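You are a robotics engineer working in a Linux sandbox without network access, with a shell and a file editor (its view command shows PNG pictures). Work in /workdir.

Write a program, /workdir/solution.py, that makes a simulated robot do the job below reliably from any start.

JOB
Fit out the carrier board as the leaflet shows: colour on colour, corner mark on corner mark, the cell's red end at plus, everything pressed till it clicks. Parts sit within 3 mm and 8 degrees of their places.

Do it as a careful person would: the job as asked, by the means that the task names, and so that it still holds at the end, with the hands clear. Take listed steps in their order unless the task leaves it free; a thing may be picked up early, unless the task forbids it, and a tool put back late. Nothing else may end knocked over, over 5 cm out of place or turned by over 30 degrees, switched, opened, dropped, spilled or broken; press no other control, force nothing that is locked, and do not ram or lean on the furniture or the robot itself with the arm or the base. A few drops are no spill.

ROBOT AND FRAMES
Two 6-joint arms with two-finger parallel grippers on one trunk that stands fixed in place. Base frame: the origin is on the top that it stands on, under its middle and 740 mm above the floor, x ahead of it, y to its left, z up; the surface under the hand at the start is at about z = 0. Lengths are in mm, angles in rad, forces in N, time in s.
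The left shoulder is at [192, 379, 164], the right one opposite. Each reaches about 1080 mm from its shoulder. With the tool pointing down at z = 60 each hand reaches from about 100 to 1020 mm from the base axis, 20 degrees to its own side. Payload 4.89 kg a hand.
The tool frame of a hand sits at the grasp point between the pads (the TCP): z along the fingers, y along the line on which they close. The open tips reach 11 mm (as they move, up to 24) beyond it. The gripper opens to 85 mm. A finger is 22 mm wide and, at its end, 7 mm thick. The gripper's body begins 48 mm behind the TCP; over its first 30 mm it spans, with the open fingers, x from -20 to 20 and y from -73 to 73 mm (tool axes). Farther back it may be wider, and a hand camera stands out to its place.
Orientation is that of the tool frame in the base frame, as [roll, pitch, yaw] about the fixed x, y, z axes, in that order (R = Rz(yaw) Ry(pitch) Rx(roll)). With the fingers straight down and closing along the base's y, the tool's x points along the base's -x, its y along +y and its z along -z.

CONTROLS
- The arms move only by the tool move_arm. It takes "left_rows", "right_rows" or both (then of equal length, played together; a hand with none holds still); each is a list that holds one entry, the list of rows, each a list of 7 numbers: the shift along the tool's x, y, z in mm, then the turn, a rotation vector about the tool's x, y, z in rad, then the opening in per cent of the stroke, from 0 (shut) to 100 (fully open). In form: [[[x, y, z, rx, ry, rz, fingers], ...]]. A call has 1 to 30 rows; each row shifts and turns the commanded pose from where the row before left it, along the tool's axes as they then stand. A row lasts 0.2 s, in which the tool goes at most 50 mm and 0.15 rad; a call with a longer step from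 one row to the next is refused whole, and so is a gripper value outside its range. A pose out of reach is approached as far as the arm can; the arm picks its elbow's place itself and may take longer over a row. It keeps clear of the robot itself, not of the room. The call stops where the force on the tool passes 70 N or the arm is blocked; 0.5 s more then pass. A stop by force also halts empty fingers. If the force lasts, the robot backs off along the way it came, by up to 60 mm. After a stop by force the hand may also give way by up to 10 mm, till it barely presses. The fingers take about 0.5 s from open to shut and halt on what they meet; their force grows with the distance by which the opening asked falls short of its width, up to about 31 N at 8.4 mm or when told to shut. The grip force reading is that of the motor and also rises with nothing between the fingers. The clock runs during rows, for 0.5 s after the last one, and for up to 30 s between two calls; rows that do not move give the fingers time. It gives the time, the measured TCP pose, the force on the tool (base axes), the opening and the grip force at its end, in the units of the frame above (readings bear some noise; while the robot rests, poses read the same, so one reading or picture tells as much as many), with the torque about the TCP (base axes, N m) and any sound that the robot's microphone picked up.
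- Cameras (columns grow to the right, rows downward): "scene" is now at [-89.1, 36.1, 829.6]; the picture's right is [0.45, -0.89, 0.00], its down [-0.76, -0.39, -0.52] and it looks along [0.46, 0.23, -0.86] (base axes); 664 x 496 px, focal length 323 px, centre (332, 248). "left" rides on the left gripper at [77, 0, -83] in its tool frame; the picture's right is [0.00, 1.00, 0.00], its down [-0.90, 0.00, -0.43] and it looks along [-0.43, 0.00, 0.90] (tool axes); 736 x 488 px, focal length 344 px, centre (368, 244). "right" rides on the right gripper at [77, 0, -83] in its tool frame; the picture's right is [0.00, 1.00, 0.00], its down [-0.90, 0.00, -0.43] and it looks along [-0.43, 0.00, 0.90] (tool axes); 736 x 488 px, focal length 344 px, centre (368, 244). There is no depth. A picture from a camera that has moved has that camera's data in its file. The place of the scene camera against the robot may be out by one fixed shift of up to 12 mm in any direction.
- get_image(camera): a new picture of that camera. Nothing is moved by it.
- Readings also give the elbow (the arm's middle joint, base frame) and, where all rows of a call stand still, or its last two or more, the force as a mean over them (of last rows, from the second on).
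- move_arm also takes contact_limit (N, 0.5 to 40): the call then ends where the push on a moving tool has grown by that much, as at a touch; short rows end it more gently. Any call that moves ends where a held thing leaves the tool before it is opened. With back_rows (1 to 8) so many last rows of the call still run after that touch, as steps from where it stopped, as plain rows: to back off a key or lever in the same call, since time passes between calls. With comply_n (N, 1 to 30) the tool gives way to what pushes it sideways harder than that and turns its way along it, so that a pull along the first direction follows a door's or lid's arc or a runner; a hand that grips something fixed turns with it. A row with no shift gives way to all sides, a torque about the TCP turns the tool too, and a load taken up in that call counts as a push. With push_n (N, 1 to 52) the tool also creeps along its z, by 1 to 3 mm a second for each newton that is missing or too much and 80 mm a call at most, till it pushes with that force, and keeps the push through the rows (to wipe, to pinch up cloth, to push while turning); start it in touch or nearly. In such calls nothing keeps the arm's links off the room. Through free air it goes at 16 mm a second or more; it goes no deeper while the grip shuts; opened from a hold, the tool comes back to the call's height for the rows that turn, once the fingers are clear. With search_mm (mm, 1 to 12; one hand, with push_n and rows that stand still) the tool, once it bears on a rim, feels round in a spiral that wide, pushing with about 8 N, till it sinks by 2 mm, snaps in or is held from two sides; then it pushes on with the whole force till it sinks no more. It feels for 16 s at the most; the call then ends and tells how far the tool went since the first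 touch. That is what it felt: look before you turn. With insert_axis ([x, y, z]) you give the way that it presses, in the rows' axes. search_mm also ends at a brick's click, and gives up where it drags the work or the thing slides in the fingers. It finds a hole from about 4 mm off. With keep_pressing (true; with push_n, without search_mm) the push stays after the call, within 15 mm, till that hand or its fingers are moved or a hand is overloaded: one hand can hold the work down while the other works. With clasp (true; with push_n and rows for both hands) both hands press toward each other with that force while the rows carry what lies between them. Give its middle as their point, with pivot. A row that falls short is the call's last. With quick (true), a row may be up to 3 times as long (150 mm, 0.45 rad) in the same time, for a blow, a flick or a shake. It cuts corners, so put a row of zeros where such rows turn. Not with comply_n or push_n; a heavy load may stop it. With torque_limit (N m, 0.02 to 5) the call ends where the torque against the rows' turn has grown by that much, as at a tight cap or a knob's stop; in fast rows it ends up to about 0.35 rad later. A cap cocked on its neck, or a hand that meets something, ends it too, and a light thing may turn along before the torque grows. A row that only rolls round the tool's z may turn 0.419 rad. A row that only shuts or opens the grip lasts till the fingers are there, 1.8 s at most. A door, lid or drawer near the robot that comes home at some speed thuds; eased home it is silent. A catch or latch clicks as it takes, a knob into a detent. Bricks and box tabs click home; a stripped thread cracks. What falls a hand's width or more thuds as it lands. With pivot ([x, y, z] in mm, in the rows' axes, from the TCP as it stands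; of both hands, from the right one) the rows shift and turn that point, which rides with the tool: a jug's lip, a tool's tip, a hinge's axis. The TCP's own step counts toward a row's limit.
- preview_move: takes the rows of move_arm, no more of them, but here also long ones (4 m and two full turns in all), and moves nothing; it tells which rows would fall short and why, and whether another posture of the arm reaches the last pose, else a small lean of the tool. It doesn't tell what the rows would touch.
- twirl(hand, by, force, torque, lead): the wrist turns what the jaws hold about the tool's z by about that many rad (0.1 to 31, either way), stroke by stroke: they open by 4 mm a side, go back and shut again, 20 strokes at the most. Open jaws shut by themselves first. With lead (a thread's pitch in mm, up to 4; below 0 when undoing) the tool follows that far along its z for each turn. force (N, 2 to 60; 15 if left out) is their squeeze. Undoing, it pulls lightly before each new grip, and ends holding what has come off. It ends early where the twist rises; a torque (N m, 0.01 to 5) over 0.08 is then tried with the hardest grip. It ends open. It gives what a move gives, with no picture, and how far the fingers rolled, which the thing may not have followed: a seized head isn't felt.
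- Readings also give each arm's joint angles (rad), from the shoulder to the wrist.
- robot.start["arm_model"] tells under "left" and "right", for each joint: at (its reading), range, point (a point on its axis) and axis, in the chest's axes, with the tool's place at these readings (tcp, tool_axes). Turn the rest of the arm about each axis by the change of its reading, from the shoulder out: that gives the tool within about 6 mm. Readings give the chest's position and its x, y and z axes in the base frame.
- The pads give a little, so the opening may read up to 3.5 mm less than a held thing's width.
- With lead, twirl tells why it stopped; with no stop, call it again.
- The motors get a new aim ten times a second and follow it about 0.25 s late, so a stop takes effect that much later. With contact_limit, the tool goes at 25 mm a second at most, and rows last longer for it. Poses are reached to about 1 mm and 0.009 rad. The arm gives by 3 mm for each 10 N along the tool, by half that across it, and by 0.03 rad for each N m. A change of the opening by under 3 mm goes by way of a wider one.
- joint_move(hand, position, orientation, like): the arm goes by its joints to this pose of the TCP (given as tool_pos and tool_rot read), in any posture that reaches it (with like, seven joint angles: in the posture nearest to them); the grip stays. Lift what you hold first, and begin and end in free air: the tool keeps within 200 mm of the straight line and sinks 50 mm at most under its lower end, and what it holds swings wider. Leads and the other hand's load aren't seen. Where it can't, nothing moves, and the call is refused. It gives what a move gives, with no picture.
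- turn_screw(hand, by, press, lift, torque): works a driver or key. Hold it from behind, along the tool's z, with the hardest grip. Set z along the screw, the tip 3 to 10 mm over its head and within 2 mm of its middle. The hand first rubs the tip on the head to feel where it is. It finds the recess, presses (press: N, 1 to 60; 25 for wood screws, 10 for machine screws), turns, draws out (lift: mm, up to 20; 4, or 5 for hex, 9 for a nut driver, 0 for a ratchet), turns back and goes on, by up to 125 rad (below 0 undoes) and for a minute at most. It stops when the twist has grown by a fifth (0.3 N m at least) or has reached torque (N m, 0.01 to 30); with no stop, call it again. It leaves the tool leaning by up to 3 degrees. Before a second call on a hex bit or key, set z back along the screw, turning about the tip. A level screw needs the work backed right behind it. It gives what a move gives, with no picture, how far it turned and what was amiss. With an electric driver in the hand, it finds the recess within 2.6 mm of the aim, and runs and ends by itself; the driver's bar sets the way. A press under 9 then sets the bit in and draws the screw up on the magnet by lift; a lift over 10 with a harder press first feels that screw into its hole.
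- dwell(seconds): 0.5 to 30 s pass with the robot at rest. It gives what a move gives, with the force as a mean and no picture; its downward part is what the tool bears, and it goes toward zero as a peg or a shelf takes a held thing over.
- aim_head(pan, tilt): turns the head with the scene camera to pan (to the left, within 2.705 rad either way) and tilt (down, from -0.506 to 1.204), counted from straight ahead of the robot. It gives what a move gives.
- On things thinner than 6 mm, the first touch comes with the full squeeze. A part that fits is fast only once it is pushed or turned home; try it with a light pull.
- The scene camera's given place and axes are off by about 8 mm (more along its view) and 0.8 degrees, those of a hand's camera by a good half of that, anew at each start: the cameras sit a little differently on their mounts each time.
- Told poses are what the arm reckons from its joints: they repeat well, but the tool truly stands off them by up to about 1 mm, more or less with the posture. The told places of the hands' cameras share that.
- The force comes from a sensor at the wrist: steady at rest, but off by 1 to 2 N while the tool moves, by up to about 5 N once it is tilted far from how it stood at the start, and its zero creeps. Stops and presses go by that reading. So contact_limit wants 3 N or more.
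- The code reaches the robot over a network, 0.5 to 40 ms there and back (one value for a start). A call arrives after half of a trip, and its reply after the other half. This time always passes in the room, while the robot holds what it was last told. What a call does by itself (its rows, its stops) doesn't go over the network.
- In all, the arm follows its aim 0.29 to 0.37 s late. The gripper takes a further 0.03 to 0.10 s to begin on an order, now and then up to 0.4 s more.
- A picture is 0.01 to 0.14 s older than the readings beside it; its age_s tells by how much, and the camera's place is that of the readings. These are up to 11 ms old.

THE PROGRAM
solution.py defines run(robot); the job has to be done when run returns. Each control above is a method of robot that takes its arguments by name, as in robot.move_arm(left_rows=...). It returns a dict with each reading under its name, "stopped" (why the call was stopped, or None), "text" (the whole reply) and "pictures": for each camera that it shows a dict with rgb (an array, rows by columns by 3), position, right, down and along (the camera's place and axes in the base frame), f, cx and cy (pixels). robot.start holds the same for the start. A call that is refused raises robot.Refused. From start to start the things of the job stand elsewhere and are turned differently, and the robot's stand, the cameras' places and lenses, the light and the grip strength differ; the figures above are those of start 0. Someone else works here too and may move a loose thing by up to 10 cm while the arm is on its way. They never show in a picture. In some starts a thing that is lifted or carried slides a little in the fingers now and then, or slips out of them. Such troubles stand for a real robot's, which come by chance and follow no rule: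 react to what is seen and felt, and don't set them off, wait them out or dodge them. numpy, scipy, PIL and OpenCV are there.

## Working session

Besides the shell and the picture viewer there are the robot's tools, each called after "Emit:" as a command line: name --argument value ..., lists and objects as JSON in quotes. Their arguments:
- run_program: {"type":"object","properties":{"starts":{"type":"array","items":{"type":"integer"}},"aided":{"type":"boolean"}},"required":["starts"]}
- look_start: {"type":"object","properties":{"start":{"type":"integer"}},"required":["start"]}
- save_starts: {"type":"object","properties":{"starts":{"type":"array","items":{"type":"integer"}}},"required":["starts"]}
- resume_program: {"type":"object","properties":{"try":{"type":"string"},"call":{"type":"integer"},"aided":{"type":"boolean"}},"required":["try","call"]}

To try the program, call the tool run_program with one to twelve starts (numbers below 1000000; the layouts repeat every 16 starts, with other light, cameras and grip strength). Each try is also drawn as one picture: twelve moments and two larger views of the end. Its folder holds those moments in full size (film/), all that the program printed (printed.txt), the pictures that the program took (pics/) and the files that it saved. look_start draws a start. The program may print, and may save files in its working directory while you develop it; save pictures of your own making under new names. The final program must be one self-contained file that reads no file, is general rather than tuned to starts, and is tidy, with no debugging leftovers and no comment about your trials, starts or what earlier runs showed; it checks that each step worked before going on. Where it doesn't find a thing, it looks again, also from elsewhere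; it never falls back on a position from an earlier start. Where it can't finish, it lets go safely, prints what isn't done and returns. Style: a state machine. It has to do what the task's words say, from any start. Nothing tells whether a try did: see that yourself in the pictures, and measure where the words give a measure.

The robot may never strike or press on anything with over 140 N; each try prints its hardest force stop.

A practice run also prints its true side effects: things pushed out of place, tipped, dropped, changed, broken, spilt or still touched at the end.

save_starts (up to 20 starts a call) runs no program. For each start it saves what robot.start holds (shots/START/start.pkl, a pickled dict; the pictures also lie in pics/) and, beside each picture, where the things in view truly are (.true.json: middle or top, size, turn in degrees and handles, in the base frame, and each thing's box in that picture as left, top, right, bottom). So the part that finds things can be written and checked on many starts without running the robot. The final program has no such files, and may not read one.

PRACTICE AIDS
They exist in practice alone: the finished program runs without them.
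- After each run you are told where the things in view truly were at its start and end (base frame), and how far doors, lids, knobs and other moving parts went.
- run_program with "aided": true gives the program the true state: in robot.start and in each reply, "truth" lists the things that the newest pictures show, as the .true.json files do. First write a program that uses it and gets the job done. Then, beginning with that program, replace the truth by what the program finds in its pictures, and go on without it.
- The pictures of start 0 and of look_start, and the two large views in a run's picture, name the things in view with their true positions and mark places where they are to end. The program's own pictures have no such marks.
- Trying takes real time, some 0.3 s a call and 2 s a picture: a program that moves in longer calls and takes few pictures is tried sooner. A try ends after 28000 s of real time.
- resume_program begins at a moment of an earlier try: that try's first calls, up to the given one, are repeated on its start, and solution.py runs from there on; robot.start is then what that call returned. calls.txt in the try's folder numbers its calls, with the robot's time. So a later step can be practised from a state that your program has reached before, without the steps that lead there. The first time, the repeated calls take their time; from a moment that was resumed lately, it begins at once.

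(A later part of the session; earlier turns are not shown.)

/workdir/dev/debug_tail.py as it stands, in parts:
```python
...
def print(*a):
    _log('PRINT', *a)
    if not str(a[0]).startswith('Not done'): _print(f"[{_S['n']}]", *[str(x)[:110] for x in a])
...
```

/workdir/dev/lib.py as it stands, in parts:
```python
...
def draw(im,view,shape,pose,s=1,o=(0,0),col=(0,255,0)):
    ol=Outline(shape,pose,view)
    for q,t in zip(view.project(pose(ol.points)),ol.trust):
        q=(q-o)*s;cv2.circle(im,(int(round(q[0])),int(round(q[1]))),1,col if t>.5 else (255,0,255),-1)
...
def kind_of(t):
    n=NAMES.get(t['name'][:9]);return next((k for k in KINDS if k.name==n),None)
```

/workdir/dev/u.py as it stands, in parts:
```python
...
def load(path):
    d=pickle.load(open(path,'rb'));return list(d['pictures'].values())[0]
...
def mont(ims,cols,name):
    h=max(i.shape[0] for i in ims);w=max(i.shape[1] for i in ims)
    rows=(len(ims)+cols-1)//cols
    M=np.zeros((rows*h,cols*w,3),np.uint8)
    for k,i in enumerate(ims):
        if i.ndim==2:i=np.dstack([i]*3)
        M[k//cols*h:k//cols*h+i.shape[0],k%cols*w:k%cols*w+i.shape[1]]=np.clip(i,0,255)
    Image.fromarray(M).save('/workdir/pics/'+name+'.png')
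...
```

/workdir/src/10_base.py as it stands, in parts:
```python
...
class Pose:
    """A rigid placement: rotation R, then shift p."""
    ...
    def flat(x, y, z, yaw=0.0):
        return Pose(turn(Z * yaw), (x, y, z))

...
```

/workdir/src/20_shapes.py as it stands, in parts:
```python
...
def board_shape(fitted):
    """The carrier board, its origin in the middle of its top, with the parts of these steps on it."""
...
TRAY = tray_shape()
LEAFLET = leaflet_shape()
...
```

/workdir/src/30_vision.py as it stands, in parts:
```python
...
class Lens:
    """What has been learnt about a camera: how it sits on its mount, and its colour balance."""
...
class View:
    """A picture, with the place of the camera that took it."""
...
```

```bash
cd /workdir && ls runs/011_start1 | head -20; grep -v '^   [0-9]' runs/011_start1/log.txt | grep -v '^[a-z_]* \[' | grep -v '=find_part\|=next_step\|=pick' | cut -c1-330
```

```text
calls.txt
film
film.png
log.txt
pics
printed.txt
solution.py
v0000.pkl
v0002.pkl
v0004.pkl
v0006.pkl
v0008.pkl
v0010.pkl
v0012.pkl
v0014.pkl
v0016.pkl
v0018.pkl
v0021.pkl
v0023.pkl
v0025.pkl
 =find_leaflet score=0.51 pose=<[663.6 -64.7  -0.5] y-89.4 t0.0> cpu 3.4
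 =find_board score=0.62 pose=<[380.  -60.1   5.8] y-88.8 t0.2> cpu 7.3
 =learn_cameras <[382.8 -58.5  18. ] y-89.1 t0.0> (array([ 2. ,  5.4, -7.9]), array([-3.5, -2.6,  2. ]), array([ 93.4,  98.6, 109.3], dtype=float32)) (array([1.4, 1.2, 6.9]), array([-0.7, -6.4, -6.3]), array([ 86.7, 100.5, 117.4], dtype=float32)) cpu 9.4
 =map_table <[661.  -63.7  -0.5] y-88.2 t0.0> <[369.1 227.5  -0.5] y-90.0 t0.0> <[ 371.9 -369.8   -0.5] y-90.0 t0.0> 
      charger:0.87<[201.1   9.9  -0.2] y-62.1 t0.9> 
      knob:0.87<[ 322.1 -468.5    3.9] y-2.1 t2.4> 
      processor:0.86<[220.2  82.2  -0.7] y-75.5 t3.1> 
      green cap:0.82<[ 414.5 -466.9    4. ] y0.9 t0.3> 
      blue cap:0.81<[ 513.  -205.    -0.2] y-4.2 t0.5> 
      buzzer:0.80<[332.1 145.1   3.9] y36.6 t2.0> 
      terminal block:0.79<[ 262.6 -442.3    3.8] y-48.0 t2.0> 
      motion sensor:0.78<[302.2 300.9   3.8] y-122.7 t1.3> 
      cell:0.76<[ 556.9 -330.    -0.2] y83.6 t2.3> 
      pulse sensor:0.75<[515.3 -64.   -0.3] y73.6 t0.3> 
      red cap:0.75<[ 194.5 -260.5   -0.1] y10.9 t0.8> 
      motor:0.73<[203.5 287.3  -0. ] y75.6 t1.2> 
      yellow cap:0.72<[ 484.9 -340.8    3.9] y6.6 t1.0> 
      knob:0.69<[335.3 139.6   4. ] y-23.5 t1.0> 
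      radio:0.68<[575.1 210.1  -0.2] y-130.4 t2.0> 
      green cap:0.68<[ 352.  -313.4    4. ] y-4.7 t0.5> 
      display:0.66<[371.  422.3  -0.1] y-111.4 t3.0> 
      clock:0.66<[154.  209.6   0.1] y116.6 t0.5> 
      red cap:0.64<[515.4 -60.6   0. ] y5.2 t1.1> 
      knob:0.62<[223.3  86.7   0. ] y13.4 t0.6> 
      knob:0.59<[ 565.3 -215.9   -0. ] y-0.2 t0.6> 
      knob:0.59<[773.8 143.2   0.1] y-14.8 t0.6> 
      yellow cap:0.58<[159.4 214.3  -0. ] y-32.0 t0.5> 
      knob:0.58<[ 430.8 -363.4    3.8] y20.4 t2.0> 
      yellow cap:0.57<[150.7 212.7   0. ] y-3.5 t0.3> 
      knob:0.56<[459.9 270.6   4. ] y7.2 t0.8> 
      knob:0.55<[194.2   8.4  -0.1] y5.3 t2.9> 
      terminal block:0.55<[ 304.  -147.     0.1] y91.7 t3.1> 
      red cap:0.54<[510.2 -61.7   0. ] y15.1 t0.4> 
      knob:0.53<[241.8 122.    4. ] y-9.9 t2.4> 
      yellow cap:0.52<[383.1 571.7  -0. ] y-0.5 t0.8> 
      terminal block:0.52<[ 303.2 -109.2    0.1] y-88.2 t3.1> 
      knob:0.52<[240.1 285.6   4. ] y0.7 t0.4> 
      green cap:0.51<[ 258.2 -441.     4. ] y-3.2 t0.7> 
      knob:0.50<[ 225.5 -336.3    0. ] y1.5 t2.3> 
      knob:0.50<[575.8  -6.5  -0. ] y-14.4 t0.5> 
      buzzer:0.50<[207.9  74.8   0. ] y120.8 t6.4> 
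      yellow cap:0.49<[325.4 571.4  -0. ] y-0.1 t0.8> 
      knob:0.49<[209.1  12.4   0. ] y18.3 t0.9> 
      knob:0.49<[347.1 142.8   4. ] y-1.2 t0.7> 
      knob:0.48<[ 241.7 -259.     4. ] y14.0 t1.0> 
      knob:0.48<[490.4 122.2   4. ] y-3.9 t0.5> 
      knob:0.47<[579.3 205.7  -0. ] y14.0 t1.2> 
      knob:0.47<[223.2 269.8  -0.1] y33.3 t0.6> 
      knob:0.47<[570.7 136.7   0. ] y1.6 t0.5> 
      blue cap:0.46<[ 557.2 -320.5   -0. ] y3.0 t0.2> 
      knob:0.46<[ 407.8 -480.9    4. ] y8.5 t0.6> 
      buzzer:0.46<[225.5  87.4   0.1] y104.9 t2.3> 
      knob:0.46<[ -36.6 -199.8   -0. ] y1.2 t1.3> 
      knob:0.45<[497.5 119.9   4. ] y0.9 t0.5> 
      knob:0.45<[504.3 618.    0.1] y-2.9 t0.3> 
      knob:0.45<[ 241.  -445.     0.1] y2.7 t1.6> 
      knob:0.44<[ 336.  -480.2    0. ] y1.2 t1.5> 
      knob:0.44<[240.7 332.8   4. ] y3.8 t1.1> 
      knob:0.44<[345.7 122.3   4. ] y-6.7 t1.1> 
      knob:0.44<[592.8 211.7   0. ] y-7.3 t1.3> 
      knob:0.43<[568.4 -20.9   0. ] y-1.1 t0.3> 
      knob:0.43<[570.6  48.4   0. ] y-0.1 t0.3> 
      knob:0.43<[285.8 -13.2   0. ] y-4.3 t2.2> 
      knob:0.42<[ 585.1 -253.7   -0. ] y2.3 t0.9> 
      knob:0.42<[286.5 -44.6   0. ] y3.2 t2.6> 
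      knob:0.42<[ 241.1 -472.8    4. ] y6.6 t2.5> 
      knob:0.42<[-118.8 -211.9   -0. ] y-3.3 t0.3> 
      knob:0.42<[ 298.  -104.6   -0. ] y10.0 t2.9> 
      knob:0.42<[ 495.6 -479.7    4. ] y-0.0 t0.1> 
      knob:0.41<[ 318.9 -258.5    4. ] y-0.9 t0.7> 
      knob:0.41<[498.8 334.    4. ] y4.2 t0.6> 
      knob:0.41<[ 491.4 -152.7   -0. ] y-0.1 t0.3> 
      knob:0.40<[ 300.4 -198.1   -0. ] y0.4 t2.9> 
      knob:0.40<[238. 132.   0.] y15.3 t1.9> 
      knob:0.40<[575.8 -25.2  -0. ] y-0.0 t0.8> 
      knob:0.40<[560.2 137.1   0. ] y3.6 t0.5> 
      knob:0.39<[404.1 103.3   4. ] y-10.7 t1.8> 
      knob:0.39<[293.8  75.3  -0. ] y13.7 t1.8> 
      knob:0.39<[ 496.  -357.1    4. ] y9.5 t0.2> 
      knob:0.39<[703.4 307.5  -0. ] y25.0 t0.2> 
      buzzer:0.39<[240.4  90.6  -0. ] y93.6 t1.4> 
      knob:0.39<[ 298.3 -131.    -0.1] y-27.9 t2.2> 
      charger:0.38<[573.3 132.4  -0. ] y-87.2 t1.1> 
      knob:0.38<[ 479.9 -179.3    0. ] y5.7 t0.9> 
      knob:0.38<[164.6 118.6  -0. ] y2.1 t0.7> 
      yellow cap:0.38<[359.9 571.6  -0. ] y0.8 t0.8> 
      knob:0.37<[743.2 539.7  -0. ] y-1.5 t0.2> 
      knob:0.37<[577.6 -57.4  -0. ] y-1.0 t0.6> 
      knob:0.37<[284.3  67.2   0. ] y6.2 t2.1> 
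      knob:0.36<[ 497.3 -263.1    4. ] y0.2 t0.1> 
      knob:0.36<[731.  538.6   0. ] y-2.2 t0.2> 
      buzzer:0.36<[222.2 273.3   0. ] y171.5 t0.5> 
      knob:0.36<[450.  101.4  -0. ] y0.4 t0.4> 
      charger:0.35<[229.8  83.3  -0.4] y-75.5 t5.1> 
      buzzer:0.35<[360.3 420.6  -0.1] y-41.3 t3.2> 
      charger:0.35<[571.7  64.3  -0.1] y179.7 t2.1> 
      knob:0.35<[482.8 -72.8   0. ] y-2.7 t1.7> 
      charger:0.35<[ 246.2 -261.7    0.1] y-91.8 t2.7> 
      knob:0.34<[ 750.1 -450.4   -0. ] y-1.7 t0.6> 
      knob:0.34<[240.7 204.8   0. ] y15.2 t1.7> 
      blue cap:0.34<[390.2 425.3  -0. ] y1.3 t0.7> 
      charger:0.34<[575.  -16.1   0.1] y1.6 t5.6> 
      knob:0.34<[600.5 154.   -0. ] y3.1 t0.2> 
      knob:0.33<[ 569.9 -195.7    0. ] y-4.8 t0.2> 
      knob:0.33<[480.2  61.2  -0. ] y16.3 t1.5> 
      charger:0.33<[ 588.3 -259.5   -0. ] y108.6 t2.4> 
      knob:0.33<[ 363.1 -298.2    4. ] y-4.4 t0.4> 
      terminal block:0.32<[304.8  51.6   0. ] y95.8 t0.6> 
      knob:0.32<[569.2  77.6  -0. ] y1.1 t1.1> 
      buzzer:0.32<[197.1   7.6   0.3] y117.9 t3.8> 
      buzzer:0.32<[568.8 150.7  -0.1] y68.0 t0.5> 
      knob:0.32<[ 492.6 -205.2   -0. ] y-3.0 t1.1> 
      knob:0.32<[221.  237.5   4. ] y-0.7 t1.2> 
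      knob:0.32<[756.6 504.8   0. ] y-0.7 t0.2> 
      knob:0.32<[ 622.2 -270.3   -0. ] y-3.4 t3.0> 
      knob:0.31<[ 455.  -500.7   -0. ] y4.7 t0.2> 
      knob:0.31<[ -34.5 -104.9    0. ] y1.8 t0.3> 
      knob:0.31<[ 523.6 -179.4   -0. ] y-7.9 t0.8> 
      knob:0.31<[ 361.5 -840.2    0. ] y4.4 t0.4> 
      knob:0.31<[212.5 210.6  -0. ] y1.7 t1.2> 
      charger:0.31<[ 486.1 -261.9    0.1] y-90.3 t2.9> 
      knob:0.31<[297.1  92.6  -0. ] y-11.1 t1.2> 
      terminal block:0.31<[302.3 -53.1  -0.1] y-90.0 t4.2> 
      knob:0.30<[287.8 -92.6  -0. ] y1.3 t0.8> 
      knob:0.30<[174.6 217.3  -0. ] y9.0 t0.6> 
      knob:0.30<[199.2 169.7  -0. ] y2.6 t0.4> 
      charger:0.30<[250.4 124.6   4. ] y89.9 t0.1> 
      knob:0.29<[-36.3 142.    0. ] y-0.5 t0.2> 
      knob:0.29<[480.4 321.7   4. ] y6.2 t1.5> 
      knob:0.29<[683.8 637.    0. ] y-4.2 t0.3> 
      knob:0.29<[ 579.2 -264.2    0. ] y0.4 t2.2> 
      knob:0.28<[ 364.5 -874.7    0. ] y-4.6 t1.2> 
      knob:0.28<[ 19.2 111.7  -0. ] y-3.3 t0.3> 
      buzzer:0.28<[205.6  12.1   0. ] y-59.6 t2.2> 
      terminal block:0.27<[298.3  73.9  -0. ] y82.9 t1.8> 
      knob:0.26<[522.5 245.6   0. ] y3.0 t2.3> 
      charger:0.26<[492.7 336.7  -0. ] y90.6 t1.0> 
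      knob:0.26<[ 112.8 -485.7   -0. ] y-15.3 t1.8> 
      knob:0.25<[660.9 444.8  -0. ] y-0.8 t1.3> 
      knob:0.25<[729.2 362.2  -0. ] y-2.1 t1.2> 
      buzzer:0.25<[ 221.  -353.6   -0. ] y-179.4 t0.7> 
      buzzer:0.25<[220.6 314.   -0. ] y88.3 t0.8> 
      knob:0.24<[181.9 295.8   0. ] y6.1 t3.3> 
      knob:0.24<[601.2 370.    0. ] y-4.0 t1.7> 
      charger:0.24<[-33.2 137.2   0.1] y91.4 t1.5> 
      processor:0.23<[220.9 322.5  -0.1] y-9.5 t1.0> 
      knob:0.22<[597.1 436.8  -0. ] y-1.5 t1.3> 
      charger:0.21<[ 456.9 -367.     4. ] y2.1 t0.4> 
      processor:0.21<[739.7 267.2   0. ] y-89.0 t0.8> 
      buzzer:0.21<[459.8 254.4   4. ] y-88.6 t1.4> cpu 35.1
 =inspect display:0.60<[370.9 421.3   0.3] y-111.0 t0.0> ERR [-1.1 -0.7  0.3] yaw 0.0 truetilt 0 near [] cpu 4.3
 =choose_grasp left direct cost 0.2 w46.0 open 54.0 lean 0 [ 0.  0. -5.] <[12.  52.   0.4] y0.0 t0.0> cpu 0.2
 =inspect processor:0.71<[221.5  81.5  -0.8] y-75.5 t0.0> ERR [ 0.4  0.5 -0.8] yaw -0.5 truetilt 0 near ['knob:0.39<[293.8  75.3  -0. ] y13.7 t1.8>', 'knob:0.31<[297.1  92.6  -0. ] y-11.1 t1.2>', 'charger:0.30<[250.4 124.6   4. ] y89.9 t0.1>', 'knob:0.40<[238. 132.   0.] y15.3 t1.9>', 'buzzer:0.32<[197.1   7.6   0.3] y117.9 t3.8
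 =choose_grasp right direct cost 0.8 w52.0 open 60.0 lean 0 [ 0.  0. -5.] <[-52.   50.    0.4] y0.0 t0.0> cpu 0.2
 =inspect radio:0.49<[573.9 208.7   0.5] y-132.4 t0.0> ERR [-1.1 -0.3  0.5] yaw 0.6 truetilt 0 near ['knob:0.26<[522.5 245.6   0. ] y3.0 t2.3>', 'charger:0.38<[573.3 132.4  -0. ] y-87.2 t1.1>', 'knob:0.34<[600.5 154.   -0. ] y3.1 t0.2>', 'buzzer:0.32<[568.8 150.7  -0.1] y68.0 t0.5>', 'knob:0.40<[560.2 137.1   0. ] y3.6 t0.5>', '
 =choose_grasp left direct cost 2.4 w24.0 open 32.0 lean 0 [ 0.  0. -5.] <[-106.    52.     0.4] y0.0 t0.0> cpu 0.7
 =inspect pulse sensor:0.69<[516.9 -63.4   0.3] y73.8 t0.0> ERR [0.9 0.6 0.3] yaw -0.2 truetilt 0 near ['knob:0.40<[575.8 -25.2  -0. ] y-0.0 t0.8>', 'knob:0.37<[577.6 -57.4  -0. ] y-1.0 t0.6>', 'charger:0.34<[575.  -16.1   0.1] y1.6 t5.6>', 'knob:0.43<[568.4 -20.9   0. ] y-1.1 t0.3>', 'terminal block:0.24<[472.1 -69.3  -0. ] y-8
 =choose_grasp right direct cost 1.5 w22.0 open 30.0 lean 0 [ 0.  0. -5.] <[116.   52.    0.4] y0.0 t0.0> cpu 0.6
 =inspect motion sensor:0.70<[302.  300.2   4.3] y-123.5 t0.0> ERR [-1.   0.2  0.3] yaw 0.5 truetilt 0 near ['knob:0.44<[240.7 332.8   4. ] y3.8 t1.1>', 'knob:0.52<[240.1 285.6   4. ] y0.7 t0.4>', 'knob:0.33<[337.  340.9   0. ] y8.7 t0.9>', 'processor:0.23<[308.1 365.4  -0. ] y-90.1 t1.8>', 'knob:0.37<[247.8 338.1   4.1] y-5.4 t
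 =choose_grasp left direct cost 1.0 w22.0 open 30.0 lean 0 [ 0.  0. -5.] <[70.  52.   0.4] y0.0 t0.0> cpu 0.2
 =inspect buzzer:0.80<[332.1 145.2   4.3] y35.3 t0.0> ERR [-0.9  0.2  0.3] yaw -0.7 truetilt 0 near ['knob:0.39<[293.8  75.3  -0. ] y13.7 t1.8>', 'knob:0.31<[297.1  92.6  -0. ] y-11.1 t1.2>', 'terminal block:0.27<[298.3  73.9  -0. ] y82.9 t1.8>', 'buzzer:0.33<[299.2  74.3   0. ] y1.8 t4.9>', 'knob:0.28<[294.1 101.7   4. ] y-3.9 
 =choose_grasp left direct cost 1.0 w22.0 open 30.0 lean 0 [ 0.  0. -5.] <[116.   -6.    0.4] y0.0 t0.0> cpu 0.4
 =inspect motor:0.61<[205.4 286.9   0.4] y75.1 t0.0> ERR [ 0.4 -0.1  0.4] yaw 0.1 truetilt 0 near ['knob:0.30<[174.6 217.3  -0. ] y9.0 t0.6>', 'knob:0.44<[240.7 332.8   4. ] y3.8 t1.1>', 'knob:0.31<[212.5 210.6  -0. ] y1.7 t1.2>', 'knob:0.32<[221.  237.5   4. ] y-0.7 t1.2>', 'knob:0.37<[247.8 338.1   4.1] y-5.4 t2.6>', 'knob:0.3
 =choose_grasp right direct cost 1.1 w22.0 open 30.0 lean 0 [ 0.  0. -5.] <[74.  -6.   0.4] y0.0 t0.0> cpu 0.2
 =inspect clock:0.60<[155.2 210.5  -1.1] y116.7 t0.0> ERR [ 0.2  0.5 -1.1] yaw 0.7 truetilt 0 near ['knob:0.30<[199.2 169.7  -0. ] y2.6 t0.4>', 'knob:0.31<[212.5 210.6  -0. ] y1.7 t1.2>', 'knob:0.32<[221.  237.5   4. ] y-0.7 t1.2>', 'knob:0.26<[213.3 259.    0. ] y-8.9 t0.4>'] cpu 2.5
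 =choose_grasp right direct cost 1.2 w26.0 open 34.0 lean 0 [ 0.  0. -5.] <[30.  -6.   0.4] y0.0 t0.0> cpu 0.4
 =inspect charger:0.71<[202.6  10.8  -0.2] y-61.8 t0.0> ERR [ 0.5  0.8 -0.2] yaw 0.2 truetilt 0 near ['knob:0.22<[248.6  64.4   0. ] y1.0 t0.8>', 'buzzer:0.34<[210.1  81.2  -0.4] y-148.4 t2.9>', 'charger:0.33<[222.3  82.7   0.1] y106.1 t2.0>', 'processor:0.74<[221.   82.1  -1.9] y-75.0 t1.4>', 'knob:0.40<[228.6  85.1  -0.1] y7.9
 =choose_grasp right direct cost 0.8 w24.0 open 32.0 lean 0 [ 0.  0. -5.] <[-106.    -6.     0.4] y0.0 t0.0> cpu 0.2
 =inspect terminal block:0.82<[ 264.1 -441.3    4.1] y131.9 t0.0> ERR [ 1.1 -0.2  0.1] yaw -0.1 truetilt 0 near ['knob:0.87<[ 322.1 -468.5    3.9] y-2.1 t2.4>', 'knob:0.32<[ 300.9 -481.2    0. ] y13.6 t0.4>', 'buzzer:0.20<[ 313.6 -480.9    4.1] y82.0 t1.5>', 'charger:0.21<[ 247.  -474.1    4.1] y-0.6 t0.5>', 'knob:0.39<[ 241.9 -
 =choose_grasp right direct cost 1.3 w21.0 open 29.0 lean 12 [-0. -0. -4.] <[-114.   -62.     0.6] y0.0 t0.0> cpu 0.3
 =inspect terminal block:0.30<[ 300.4 -167.3   23.3] y71.4 t43.3> ERR [-49.3 151.4  12.4] yaw 56.4 truetilt 0 near ['knob:0.30<[287.8 -92.6  -0. ] y1.3 t0.8>', 'knob:0.39<[ 298.3 -131.    -0.1] y-27.9 t2.2>', 'knob:0.40<[ 300.4 -198.1   -0. ] y0.4 t2.9>', 'terminal block:0.52<[ 303.2 -109.2    0.1] y-88.2 t3.1>', 'knob:0.42<[ 29
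 =inspect terminal block:0.30<[321.3 -91.2  26.7] y148.1 t70.8> ERR [-36.  219.   13.3] yaw 133.1 truetilt 0 near ['knob:0.30<[287.8 -92.6  -0. ] y1.3 t0.8>', 'knob:0.39<[ 298.3 -131.    -0.1] y-27.9 t2.2>', 'knob:0.42<[ 298.  -104.6   -0. ] y10.0 t2.9>', 'terminal block:0.31<[302.3 -53.1  -0.1] y-90.0 t4.2>', 'knob:0.42<[286.5 
 =inspect terminal block:0.40<[321.5  55.   26.6] y-135.1 t71.2> ERR [-26.4 376.5  13.1] yaw -150.1 truetilt 0 near ['knob:0.21<[257.2  95.8   0. ] y2.1 t3.6>', 'processor:0.34<[365.9  95.9   0.3] y91.0 t3.2>', 'knob:0.22<[272.8 121.   -0. ] y-1.2 t1.1>', 'knob:0.22<[248.6  64.4   0. ] y1.0 t0.8>', 'buzzer:0.23<[253.3 101.6   4.
 =choose_grasp right direct cost 5.4 w13.0 open 21.0 lean -12 [-7.5  0.  -1.5] <[-76.  -62.    0.6] y0.0 t0.0> cpu 0.5
 =inspect knob:0.54<[ 322.7 -467.6    2.2] y5.8 t3.7> ERR [ 1.1  0.1 -2.4] yaw 0.0 truetilt 0 near ['charger:0.21<[ 247.  -474.1    4.1] y-0.6 t0.5>', 'terminal block:0.86<[ 263.2 -439.9    2.9] y132.3 t0.9>', 'green cap:0.56<[ 266.1 -442.6    4.1] y2.8 t0.3>', 'charger:0.24<[ 388.6 -475.7   -0. ] y-89.6 t6.4>'] cpu 2.3
 =choose_grasp right direct cost 1.6 w18.0 open 26.0 lean 0 [ 0.  0. -3.] <[-32.  -62.    6.7] y75.0 t0.0> cpu 0.8
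 =inspect knob:0.44<[ 586.7 -234.     9.9] y-168.4 t104.7> ERR [149.9 128.8  -6.9] yaw 0.0 truetilt 0 near ['knob:0.31<[ 523.6 -179.4   -0. ] y-7.9 t0.8>', 'knob:0.32<[ 622.2 -270.3   -0. ] y-3.4 t3.0>', 'blue cap:0.81<[ 513.  -205.    -0.2] y-4.2 t0.5>', 'terminal block:0.27<[ 583.  -156.4   -0.2] y91.7 t1.0>', 'knob:0.25<[ 567
 =choose_grasp cpu 0.9
PRINT choose_grasp: the fingers cannot get at the knob
 =recover cpu 0.0
 =inspect knob:0.59<[773.8 143.2   0.1] y-14.8 t0.6> ERR [344.8 506.3  -4. ] yaw 0.0 truetilt 0 near [] cpu 0.0
PRINT inspect: the left camera finds no place to look from
 =recover cpu 0.0
 =inspect knob:0.66<[ 429.9 -363.6    2.4] y9.3 t3.6> ERR [ 0.9 -0.1 -2.2] yaw 0.0 truetilt 0 near ['knob:0.39<[ 496.  -357.1    4. ] y9.5 t0.2>', 'yellow cap:0.78<[ 484.3 -341.1    3.3] y21.7 t2.3>', 'knob:0.24<[ 474.3 -359.1    4. ] y-8.1 t2.0>'] cpu 1.8
 =choose_grasp right direct cost 0.6 w18.0 open 26.0 lean 0 [ 0.  0. -6.] <[  6.  -62.    6.7] y-135.0 t0.0> cpu 0.2
 =inspect green cap:0.81<[ 413.8 -467.     3.4] y4.7 t0.0> ERR [ 0.8  0.  -0.6] yaw 0.0 truetilt 0 near ['knob:0.31<[ 455.  -500.7   -0. ] y4.7 t0.2>', 'knob:0.28<[ 427.7 -473.5    4. ] y-3.0 t1.0>', 'knob:0.40<[ 403.4 -479.1    4. ] y-1.1 t0.3>', 'knob:0.35<[ 348.  -480.5   -0.1] y7.9 t1.2>'] cpu 1.8
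 =choose_grasp right direct cost 1.7 w14.0 open 22.0 lean 0 [-7.5  0.  -4.5] <[120.  -62.    4.4] y-165.0 t0.0> cpu 0.6
 =inspect blue cap:0.79<[ 514.4 -205.2   -0.8] y25.8 t0.0> truth? near ['knob:0.41<[ 491.4 -152.7   -0. ] y-0.1 t0.3>', 'charger:0.31<[ 486.1 -261.9    0.1] y-90.3 t2.9>', 'knob:0.25<[ 567.1 -159.5   -0. ] y0.9 t0.3>', 'knob:0.41<[ 500.7 -259.4    0. ] y-3.7 t1.0>', 'buzzer:0.29<[ 579.8 -162.1   -0. ] y91.0 t2.9>', 'buzzer:0.30<
 =choose_grasp right direct cost 1.0 w14.0 open 22.0 lean 0 [ 0.   0.  -2.5] <[ 94.  -62.    4.4] y-90.0 t0.0> cpu 0.6
 =inspect yellow cap:0.79<[ 483.8 -340.6    3.1] y-15.2 t0.0> ERR [ 0.8  0.4 -0.9] yaw 0.0 truetilt 0 near ['charger:0.31<[ 486.1 -261.9    0.1] y-90.3 t2.9>', 'blue cap:0.46<[ 557.2 -320.5   -0. ] y3.0 t0.2>', 'cell:0.76<[ 556.9 -330.    -0.2] y83.6 t2.3>', 'knob:0.48<[ 457.4 -384.4    4. ] y-9.6 t3.2>', 'knob:0.48<[ 498.9 -267
 =choose_grasp right direct cost 2.0 w14.0 open 22.0 lean 0 [-7.5  0.  -4.5] <[ 68.  -62.    4.4] y-15.0 t0.0> cpu 1.9
 =inspect red cap:0.65<[ 195.5 -260.2   -0.6] y-18.0 t0.0> ERR [ 0.5  0.8 -0.6] yaw 0.0 truetilt 0 near ['charger:0.35<[ 246.2 -261.7    0.1] y-91.8 t2.7>', 'knob:0.24<[ 239.2 -311.9    0. ] y-2.0 t0.1>', 'knob:0.39<[ 244.8 -260.9    4. ] y-2.7 t0.3>'] cpu 2.7
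 =choose_grasp left direct cost 1.9 w14.0 open 22.0 lean 0 [ 0.   0.  -4.5] <[ 42.  -62.    4.4] y-165.0 t0.0> cpu 1.3
 =inspect cell:0.78<[ 555.4 -329.6   -0.3] y84.9 t0.0> truth? near ['knob:0.32<[ 580.9 -268.2    0. ] y-10.5 t1.3>', 'knob:0.36<[ 501.7 -344.     0.1] y2.8 t0.5>', 'knob:0.27<[ 521.7 -272.2    0. ] y-2.3 t0.6>', 'knob:0.32<[ 501.  -334.9    3.9] y2.7 t0.4>', 'knob:0.29<[ 486.3 -357.2    4. ] y-5.4 t0.3>', 'yellow cap:0.79<[ 483.
 =choose_grasp right direct cost 0.9 w14.0 open 22.0 lean 0 [ 0.  0. -4.] <[-38.   -6.    4.3] y0.0 t0.0> cpu 0.2
 =finish cpu 0.0
PRINT Not done: the display is not in its place.
PRINT Not done: the processor is not in its place.
PRINT Not done: the radio is not in its place.
PRINT Not done: the pulse sensor is not in its place.
PRINT Not done: the motion sensor is not in its place.
PRINT Not done: the buzzer is not in its place.
PRINT Not done: the motor is not in its place.
PRINT Not done: the clock is not in its place.
PRINT Not done: the charger is not in its place.
PRINT Not done: the terminal block is not in its place.
PRINT Not done: the terminal block is not in its place.
PRINT Not done: the knob is not in its place.
PRINT Not done: the knob is not in its place.
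PRINT Not done: the green cap is not in its place.
PRINT Not done: the blue cap is not in its place.
PRINT Not done: the yellow cap is not in its place.
PRINT Not done: the red cap is not in its place.
PRINT Not done: the cell is not in its place.
```

```bash
cd /workdir && cat dev/u.py | head -40 && cat >> dev/lib.py <<'EOF'
import os
class Run:
    def __init__(s,name):
        s.dir=glob.glob(f'/workdir/runs/{name}*')[0]
        w=pickle.load(open(s.dir+'/world.pkl','rb')) if os.path.exists(s.dir+'/world.pkl') else dict(lens={},leaflet=None,board=None,trays=[])
        s.lens={k:Lens() for k in ('left','right','scene')}
        for k,(R,p,b) in w['lens'].items(): s.lens[k]=Lens(Pose(R,p),b)
        P=lambda q:q and Pose(*q)
        s.leaflet,s.board,s.trays=P(w['leaflet']),P(w['board']),[P(t) for t in w['trays']]
        s.ids=sorted(int(f[-8:-4]) for f in glob.glob(s.dir+'/v*.pkl'))
    def raw(s,n): return pickle.load(open(f'{s.dir}/v{n:04d}.pkl','rb'))
    def view(s,n):
        d=s.raw(n);pic=dict(d['picture'],rgb=cv2.imdecode(d['picture']['rgb'],1))
        v=View(pic,s.lens[d['side']]);v.hidden=cv2.resize(d['hidden'],v.hidden.shape[::-1],interpolation=cv2.INTER_NEAREST)
        d.pop('picture');v.d=d;v.n=n;return v
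    def views(s,*states): return [v for v in map(s.view,s.ids) if v.d['state'] in states]
def true_pose(t):
    k=kind_of(t);p=Pose.flat(0,0,0,np.radians(t['yaw']))
    return Pose(p.R,np.append((np.array(t['centre'])-p(k.shape.centre))[:2],t['foot_top_z'][0]))
EOF
cd dev && python - <<'EOF'
from lib import *
r=Run('011')
vs=r.views('find_board')
print([v.n for v in vs]); print(vs[0].d['truth'][:2])
ims=[]
for v in vs:
    im=v.rgb.copy()
    for t in r.trays: draw(im,v,TRAY,t)
    draw(im,v,board_shape([]),r.board,col=(255,255,0)); draw(im,v,LEAFLET,r.leaflet,col=(255,0,0))
    ims.append(im)
mont(ims,'a',2)
EOF
```

```text
import numpy as np,pickle,cv2,json,glob,os
from PIL import Image
def load(path):
    d=pickle.load(open(path,'rb'));return list(d['pictures'].values())[0]
def loadpng(path):
    d=json.load(open(path[:-4]+'.json'));d={k:np.array(v) if isinstance(v,list) else v for k,v in d.items()}
    d['rgb']=np.array(Image.open(path).convert('RGB'));return d
def mont(ims,cols,name):
    h=max(i.shape[0] for i in ims);w=max(i.shape[1] for i in ims)
    rows=(len(ims)+cols-1)//cols
    M=np.zeros((rows*h,cols*w,3),np.uint8)
    for k,i in enumerate(ims):
        if i.ndim==2:i=np.dstack([i]*3)
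        M[k//cols*h:k//cols*h+i.shape[0],k%cols*w:k%cols*w+i.shape[1]]=np.clip(i,0,255)
    Image.fromarray(M).save('/workdir/pics/'+name+'.png')
from scipy.spatial.transform import Rotation as Rot
from scipy.optimize import least_squares
class Cam:
    def __init__(s,p,m=np.zeros(6),df=0,k1=0,dc=(0,0)):
        R=np.column_stack([p['right'],p['down'],p['along']]);R=Rot.from_matrix(R).as_matrix()
        s.c=np.array(p['position'])+R@m[:3];s.R=R@Rot.from_rotvec(m[3:6]).as_matrix();s.f=p['f']+df;s.k1=k1;s.pp=np.array([p['cx']-.5+dc[0],p['cy']-.5+dc[1]]);s.rgb=p['rgb']
    def proj(s,X):
        q=(X-s.c)@s.R;n=q[...,:2]/np.maximum(q[...,2:],1);n=n*(1+s.k1*(n*n).sum(-1,keepdims=True));return n*s.f+s.pp
    def ray(s,uv):
        n=(uv-s.pp)/s.f;n0=n
        for i in range(4): n=n0/(1+s.k1*(n*n).sum(-1,keepdims=True))
        return np.concatenate([n,np.ones(n.shape[:-1]+(1,))],-1)@s.R.T
    def hit(s,uv,z):
        d=s.ray(np.asarray(uv,float));return s.c+d*((z-s.c[2])/d[...,2:])
def Rz(a): return Rot.from_rotvec([0,0,a]).as_matrix()
def ortho(cam,c,yaw,w,h,res,R=None):
    x=(np.arange(int(w*res))+.5)/res-w/2;y=-((np.arange(int(h*res))+.5)/res-h/2)
    X,Y=np.meshgrid(x,y);P=np.dstack([X,Y,0*X])@(Rz(yaw) if R is None else R).T+c
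    uv=cam.proj(P).astype(np.float32)
    return cv2.remap(cam.rgb,uv[...,0],uv[...,1],cv2.INTER_CUBIC),uv
[2, 4, 6, 8, 10]
[{'name': 'green carrier board', 'centre': [382.0, -59.0, 18.0], 'size': [290.0, 186.0, 37.0], 'yaw': -89.0, 'tilt': 0, 'foot_top_z': [0.0, 37.0]}, {'name': 'teal radio module', 'centre': [575.0, 209.0, 7.0], 'size': [24.0, 36.0, 13.0], 'yaw': -133.0, 'tilt': 0, 'foot_top_z': [0.0, 13.0]}]Traceback (most recent call last):
  File "<stdin>", line 11, in <module>
  File "/workdir/dev/u.py", line 10, in mont
    rows=(len(ims)+cols-1)//cols
          ~~~~~~~~^~~~~
TypeError: unsupported operand type(s) for +: 'int' and 'str'
```

```bash
cd /workdir/dev && python - <<'EOF'
from lib import *
r=Run('011')
vs=r.views('find_board')
ims=[]
for v in vs[:4]:
    im=v.rgb.copy()
    for t in r.trays: draw(im,v,TRAY,t)
    draw(im,v,LEAFLET,r.leaflet,col=(255,0,0))
    ims.append(im)
mont(ims,2,'a')
EOF
```

```text
(no output)
```

View /workdir/pics/a.png

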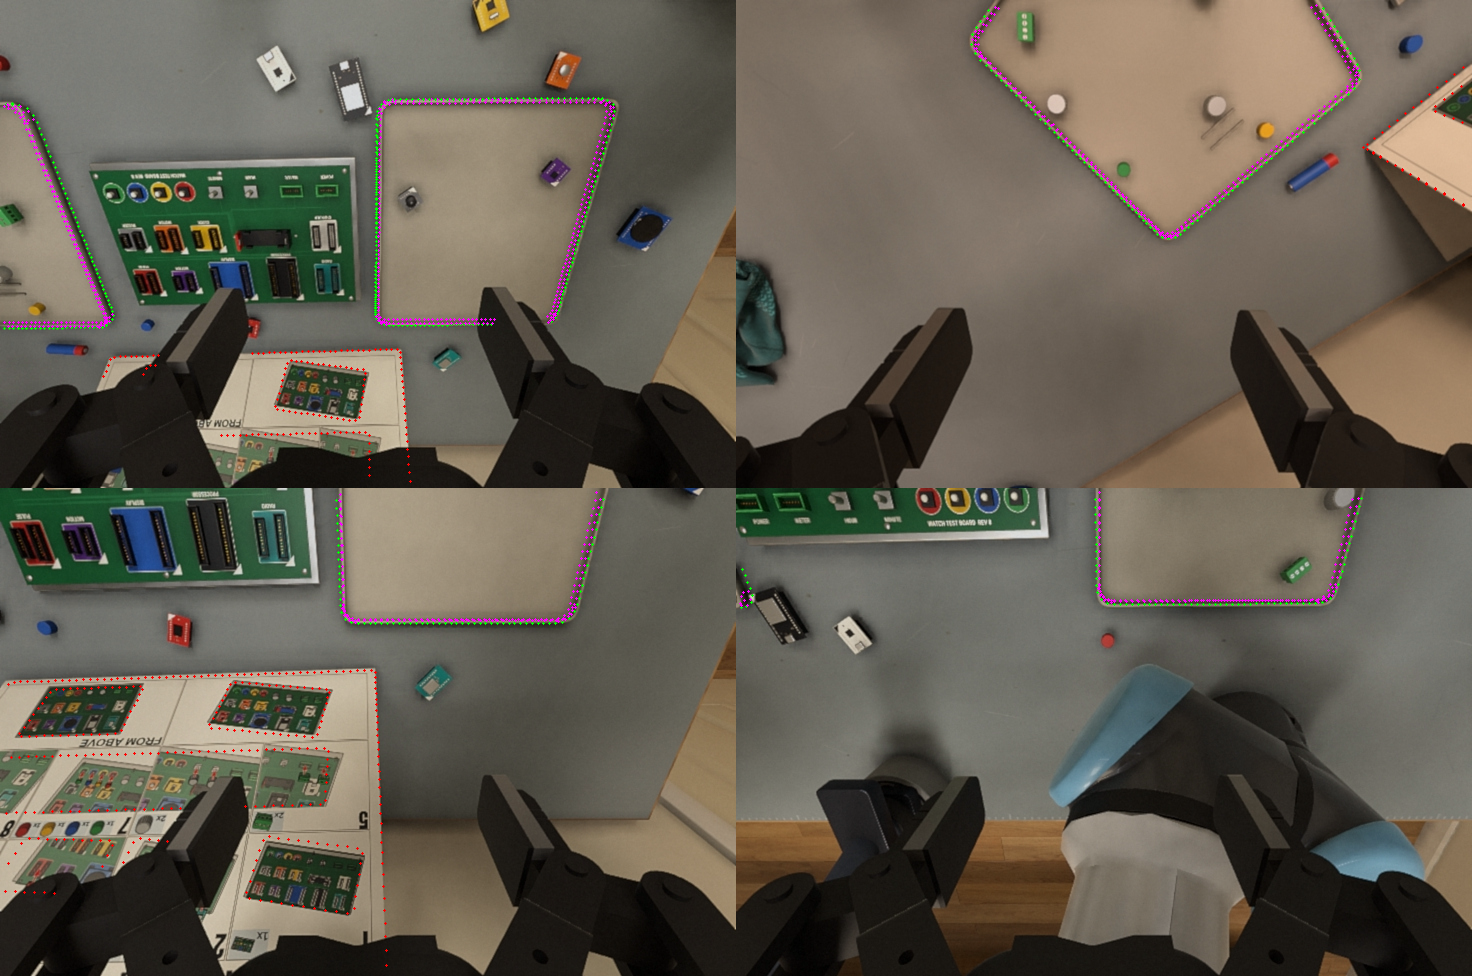

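Emit:
run_program --starts '[14,0,3]' --aided true

```text
start 14: the program ran to its end; ended at 487 s after 131 calls; force stops 0; side effects: none; picture: runs/012_start14/film.png
truly, at the start (base frame, mm): green carrier board middle [287.0, 20.0, 18.0], turned -89.0 degrees; teal radio module middle [367.0, 429.0, 11.0], turned 174.0 degrees; black processor module middle [149.0, 140.0, 7.0], turned 5.0 degrees; blue display module middle [287.0, 391.0, 11.0], turned 52.0 degrees; purple motion sensor module middle [262.0, 241.0, 10.0], turned -118.0 degrees; red pulse sensor module middle [463.0, 264.0, 6.0], turned -51.0 degrees; yellow clock module middle [471.0, 400.0, 7.0], turned -69.0 degrees; orange vibration module middle [90.0, 204.0, 7.0], turned 98.0 degrees; grey buzzer module middle [82.0, 130.0, 10.0], turned 166.0 degrees; green terminal block middle [117.0, -144.0, 10.0], turned 161.0 degrees; knurled silver knob middle [128.0, -49.0, 8.0], turned 132.0 degrees; knurled silver knob middle [390.0, -283.0, 12.0], turned 85.0 degrees; yellow button cap middle [115.0, -239.0, 5.0], turned -12.0 degrees; blue button cap middle [386.0, -332.0, 9.0], turned 81.0 degrees; green button cap middle [158.0, -350.0, 9.0], turned -116.0 degrees; blue lithium cell middle [347.0, -335.0, 11.0], turned 75.0 degrees
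truly, at the end (base frame, mm): green carrier board middle [287.0, 20.0, 18.0], turned -89.0 degrees; teal radio module middle [367.0, 429.0, 11.0], turned 174.0 degrees; black processor module middle [149.0, 140.0, 7.0], turned 5.0 degrees; purple motion sensor module middle [262.0, 241.0, 10.0], turned -118.0 degrees; red pulse sensor module middle [463.0, 264.0, 6.0], turned -51.0 degrees; yellow clock module middle [471.0, 400.0, 7.0], turned -69.0 degrees; orange vibration module middle [90.0, 204.0, 7.0], turned 98.0 degrees; grey buzzer module middle [82.0, 130.0, 10.0], turned 166.0 degrees; green terminal block middle [117.0, -144.0, 10.0], turned 161.0 degrees; green terminal block middle [107.0, -310.0, 10.0], turned 6.0 degrees; knurled silver knob middle [128.0, -49.0, 8.0], turned 132.0 degrees; knurled silver knob middle [390.0, -283.0, 12.0], turned 85.0 degrees; red button cap middle [272.0, -169.0, 9.0], turned -122.0 degrees; yellow button cap middle [115.0, -239.0, 5.0], turned -12.0 degrees; green button cap middle [158.0, -350.0, 9.0], turned -116.0 degrees; blue lithium cell middle [347.0, -335.0, 11.0], turned 75.0 degrees
[115] choose_grasp: the fingers cannot get at the yellow cap
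fitted 0 calls 131 sim 487.4 real 449 cpu 207

start 0: the program ran to its end; ended at 64 s after 24 calls; force stops 0; side effects: none; picture: runs/012_start0/film.png
truly, at the start (base frame, mm): green carrier board middle [502.0, 318.0, 18.0], turned -135.0 degrees; teal radio module middle [423.0, 443.0, 7.0], turned -24.0 degrees; black processor module middle [780.0, 579.0, 11.0], turned 92.0 degrees; blue display module middle [819.0, 710.0, 7.0], turned -167.0 degrees; purple motion sensor module middle [476.0, 678.0, 6.0], turned -157.0 degrees; red pulse sensor module middle [935.0, 406.0, 6.0], turned -153.0 degrees; white charging module middle [644.0, 591.0, 11.0], turned 45.0 degrees; yellow clock module middle [891.0, 351.0, 7.0], turned 5.0 degrees; orange vibration module middle [729.0, 654.0, 11.0], turned -25.0 degrees; grey buzzer module middle [446.0, 541.0, 10.0], turned -162.0 degrees; green terminal block middle [187.0, -59.0, 10.0], turned -123.0 degrees; green terminal block middle [314.0, 41.0, 14.0], turned -71.0 degrees; knurled silver knob middle [23.0, 180.0, 8.0], turned 44.0 degrees; knurled silver knob middle [273.0, -29.0, 12.0], turned 26.0 degrees; red button cap middle [570.0, 199.0, 5.0], turned -73.0 degrees; blue button cap middle [499.0, 143.0, 5.0], turned -173.0 degrees
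truly, at the end (base frame, mm): green carrier board middle [502.0, 318.0, 18.0], turned -135.0 degrees; teal radio module middle [423.0, 443.0, 7.0], turned -24.0 degrees; purple motion sensor module middle [476.0, 678.0, 6.0], turned -157.0 degrees; red pulse sensor module middle [935.0, 406.0, 6.0], turned -153.0 degrees; yellow clock module middle [891.0, 351.0, 7.0], turned 5.0 degrees; green terminal block middle [187.0, -59.0, 10.0], turned -123.0 degrees; green terminal block middle [314.0, 41.0, 14.0], turned -71.0 degrees; knurled silver knob middle [23.0, 180.0, 8.0], turned 44.0 degrees; knurled silver knob middle [273.0, -29.0, 12.0], turned 26.0 degrees; red button cap middle [570.0, 199.0, 5.0], turned -73.0 degrees; yellow button cap middle [294.0, 400.0, 5.0], turned -179.0 degrees; blue button cap middle [499.0, 143.0, 5.0], turned -173.0 degrees; green button cap middle [330.0, 444.0, 5.0], turned 6.0 degrees; blue lithium cell middle [249.0, 23.0, 11.0], turned 53.0 degrees; knob tray middle [283.0, 113.0, 6.0], turned -135.0 degrees
[22] learn_cameras: the left camera's pictures of the board do not agree
fitted 0 calls 24 sim 64.2 real 57 cpu 15

start 3: the program ran to its end; ended at 135 s after 34 calls; force stops 0; side effects: none; picture: runs/012_start3/film.png
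truly, at the start (base frame, mm): green carrier board middle [316.0, 529.0, 18.0], turned -144.0 degrees; teal radio module middle [230.0, 798.0, 10.0], turned -11.0 degrees; black processor module middle [274.0, 739.0, 11.0], turned 102.0 degrees; blue display module middle [390.0, 815.0, 11.0], turned 150.0 degrees; purple motion sensor module middle [99.0, 816.0, 6.0], turned 151.0 degrees; red pulse sensor module middle [461.0, 872.0, 10.0], turned 84.0 degrees; white charging module middle [333.0, 1036.0, 7.0], turned -37.0 degrees; yellow clock module middle [484.0, 944.0, 10.0], turned 89.0 degrees; orange vibration module middle [408.0, 1008.0, 7.0], turned -79.0 degrees; grey buzzer module middle [325.0, 883.0, 14.0], turned 30.0 degrees; green terminal block middle [497.0, 228.0, 14.0], turned -115.0 degrees; green terminal block middle [520.0, 281.0, 10.0], turned 97.0 degrees; knurled silver knob middle [123.0, 172.0, 8.0], turned -141.0 degrees; knurled silver knob middle [346.0, 145.0, 12.0], turned 165.0 degrees; red button cap middle [534.0, 403.0, 5.0], turned 17.0 degrees; yellow button cap middle [270.0, 197.0, 9.0], turned -25.0 degrees
truly, at the end (base frame, mm): green carrier board middle [316.0, 529.0, 18.0], turned -144.0 degrees; teal radio module middle [230.0, 798.0, 10.0], turned -11.0 degrees; black processor module middle [274.0, 739.0, 11.0], turned 102.0 degrees; blue display module middle [390.0, 815.0, 11.0], turned 150.0 degrees; yellow clock module middle [484.0, 944.0, 10.0], turned 89.0 degrees; green terminal block middle [497.0, 228.0, 14.0], turned -115.0 degrees; knurled silver knob middle [123.0, 172.0, 8.0], turned -141.0 degrees; knurled silver knob middle [346.0, 145.0, 12.0], turned 165.0 degrees; green button cap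 middle [242.0, 78.0, 5.0], turned 132.0 degrees; module tray middle [370.0, 830.0, 6.0], turned -90.0 degrees; test board leaflet middle [655.0, 530.0, 133.0], turned -90.0 degrees; knob tray middle [370.0, 230.0, 6.0], turned -90.0 degrees
[31] learn_cameras: the right camera's pictures of the board do not agree
fitted 0 calls 34 sim 134.9 real 136 cpu 58
```

```bash
cd /workdir && for s in 0 3 14; do grep '=find_\(b\|l\)\|=learn' runs/012_start$s/log.txt | cut -c1-330; done; cd dev; python - <<'EOF'
from lib import *
ims=[]
for n,side in (('012_start0','left'),('012_start3','right')):
  r=Run(n)
  for v in r.views('learn_cameras'):
    if v.d['side']!=side: continue
    im=v.rgb.copy()
    draw(im,v,board_shape([]),r.board,col=(255,255,0))
    ims.append(cv2.resize(im,None,fx=.7,fy=.7,interpolation=cv2.INTER_AREA))
mont(ims,3,'a')
EOF
```

```text
 =find_leaflet score=0.44 pose=<[678.2 126.7  -0.5] y-136.6 t0.0> cpu 2.8
 =find_board score=0.69 pose=<[509.6 318.5  11. ] y-135.4 t0.3> cpu 7.4
 =learn_cameras <[507.4 318.8  18. ] y-135.6 t0.0> (array([-1. , -1.3, -0.2]), array([-5.2,  2.7,  3.8]), array([143.3,  69.3, 116.1], dtype=float32)) (array([0., 0., 0.]), array([0., 0., 0.]), array([100., 100., 100.], dtype=float32)) cpu 4.4
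 =find_leaflet score=0.50 pose=<[636.7 531.3  -0.5] y-90.8 t0.0> cpu 3.0
 =find_board score=0.55 pose=<[320.8 529.1  22.6] y-143.3 t0.1> cpu 6.8
 =learn_cameras <[320.3 529.9  18. ] y-143.6 t0.0> (array([-0.5, -5.9,  3.4]), array([-2.3, -1.6,  4. ]), array([ 92.3,  99.1, 110.3], dtype=float32)) (array([-1.1, -0.8,  0.3]), array([-3.3,  3.6,  0.1]), array([124.4,  75.2, 115.5], dtype=float32)) cpu 46.8
 =find_leaflet score=0.51 pose=<[535.4 -34.1  -0.5] y-88.4 t0.0> cpu 3.3
 =find_board score=0.65 pose=<[291.2  21.4  17.3] y-88.7 t0.2> cpu 10.3
 =learn_cameras <[289.1  18.2  18. ] y-90.4 t0.0> (array([ 1.1, -3.8,  0.8]), array([-4.6, -9.4, -0.4]), array([ 96.9,  99.5, 104.2], dtype=float32)) (array([ 6.3, -0.3, -2.2]), array([  2.8, -11.5,  20.1]), array([ 95.7,  96.8, 106.5], dtype=float32)) cpu 12.6
```

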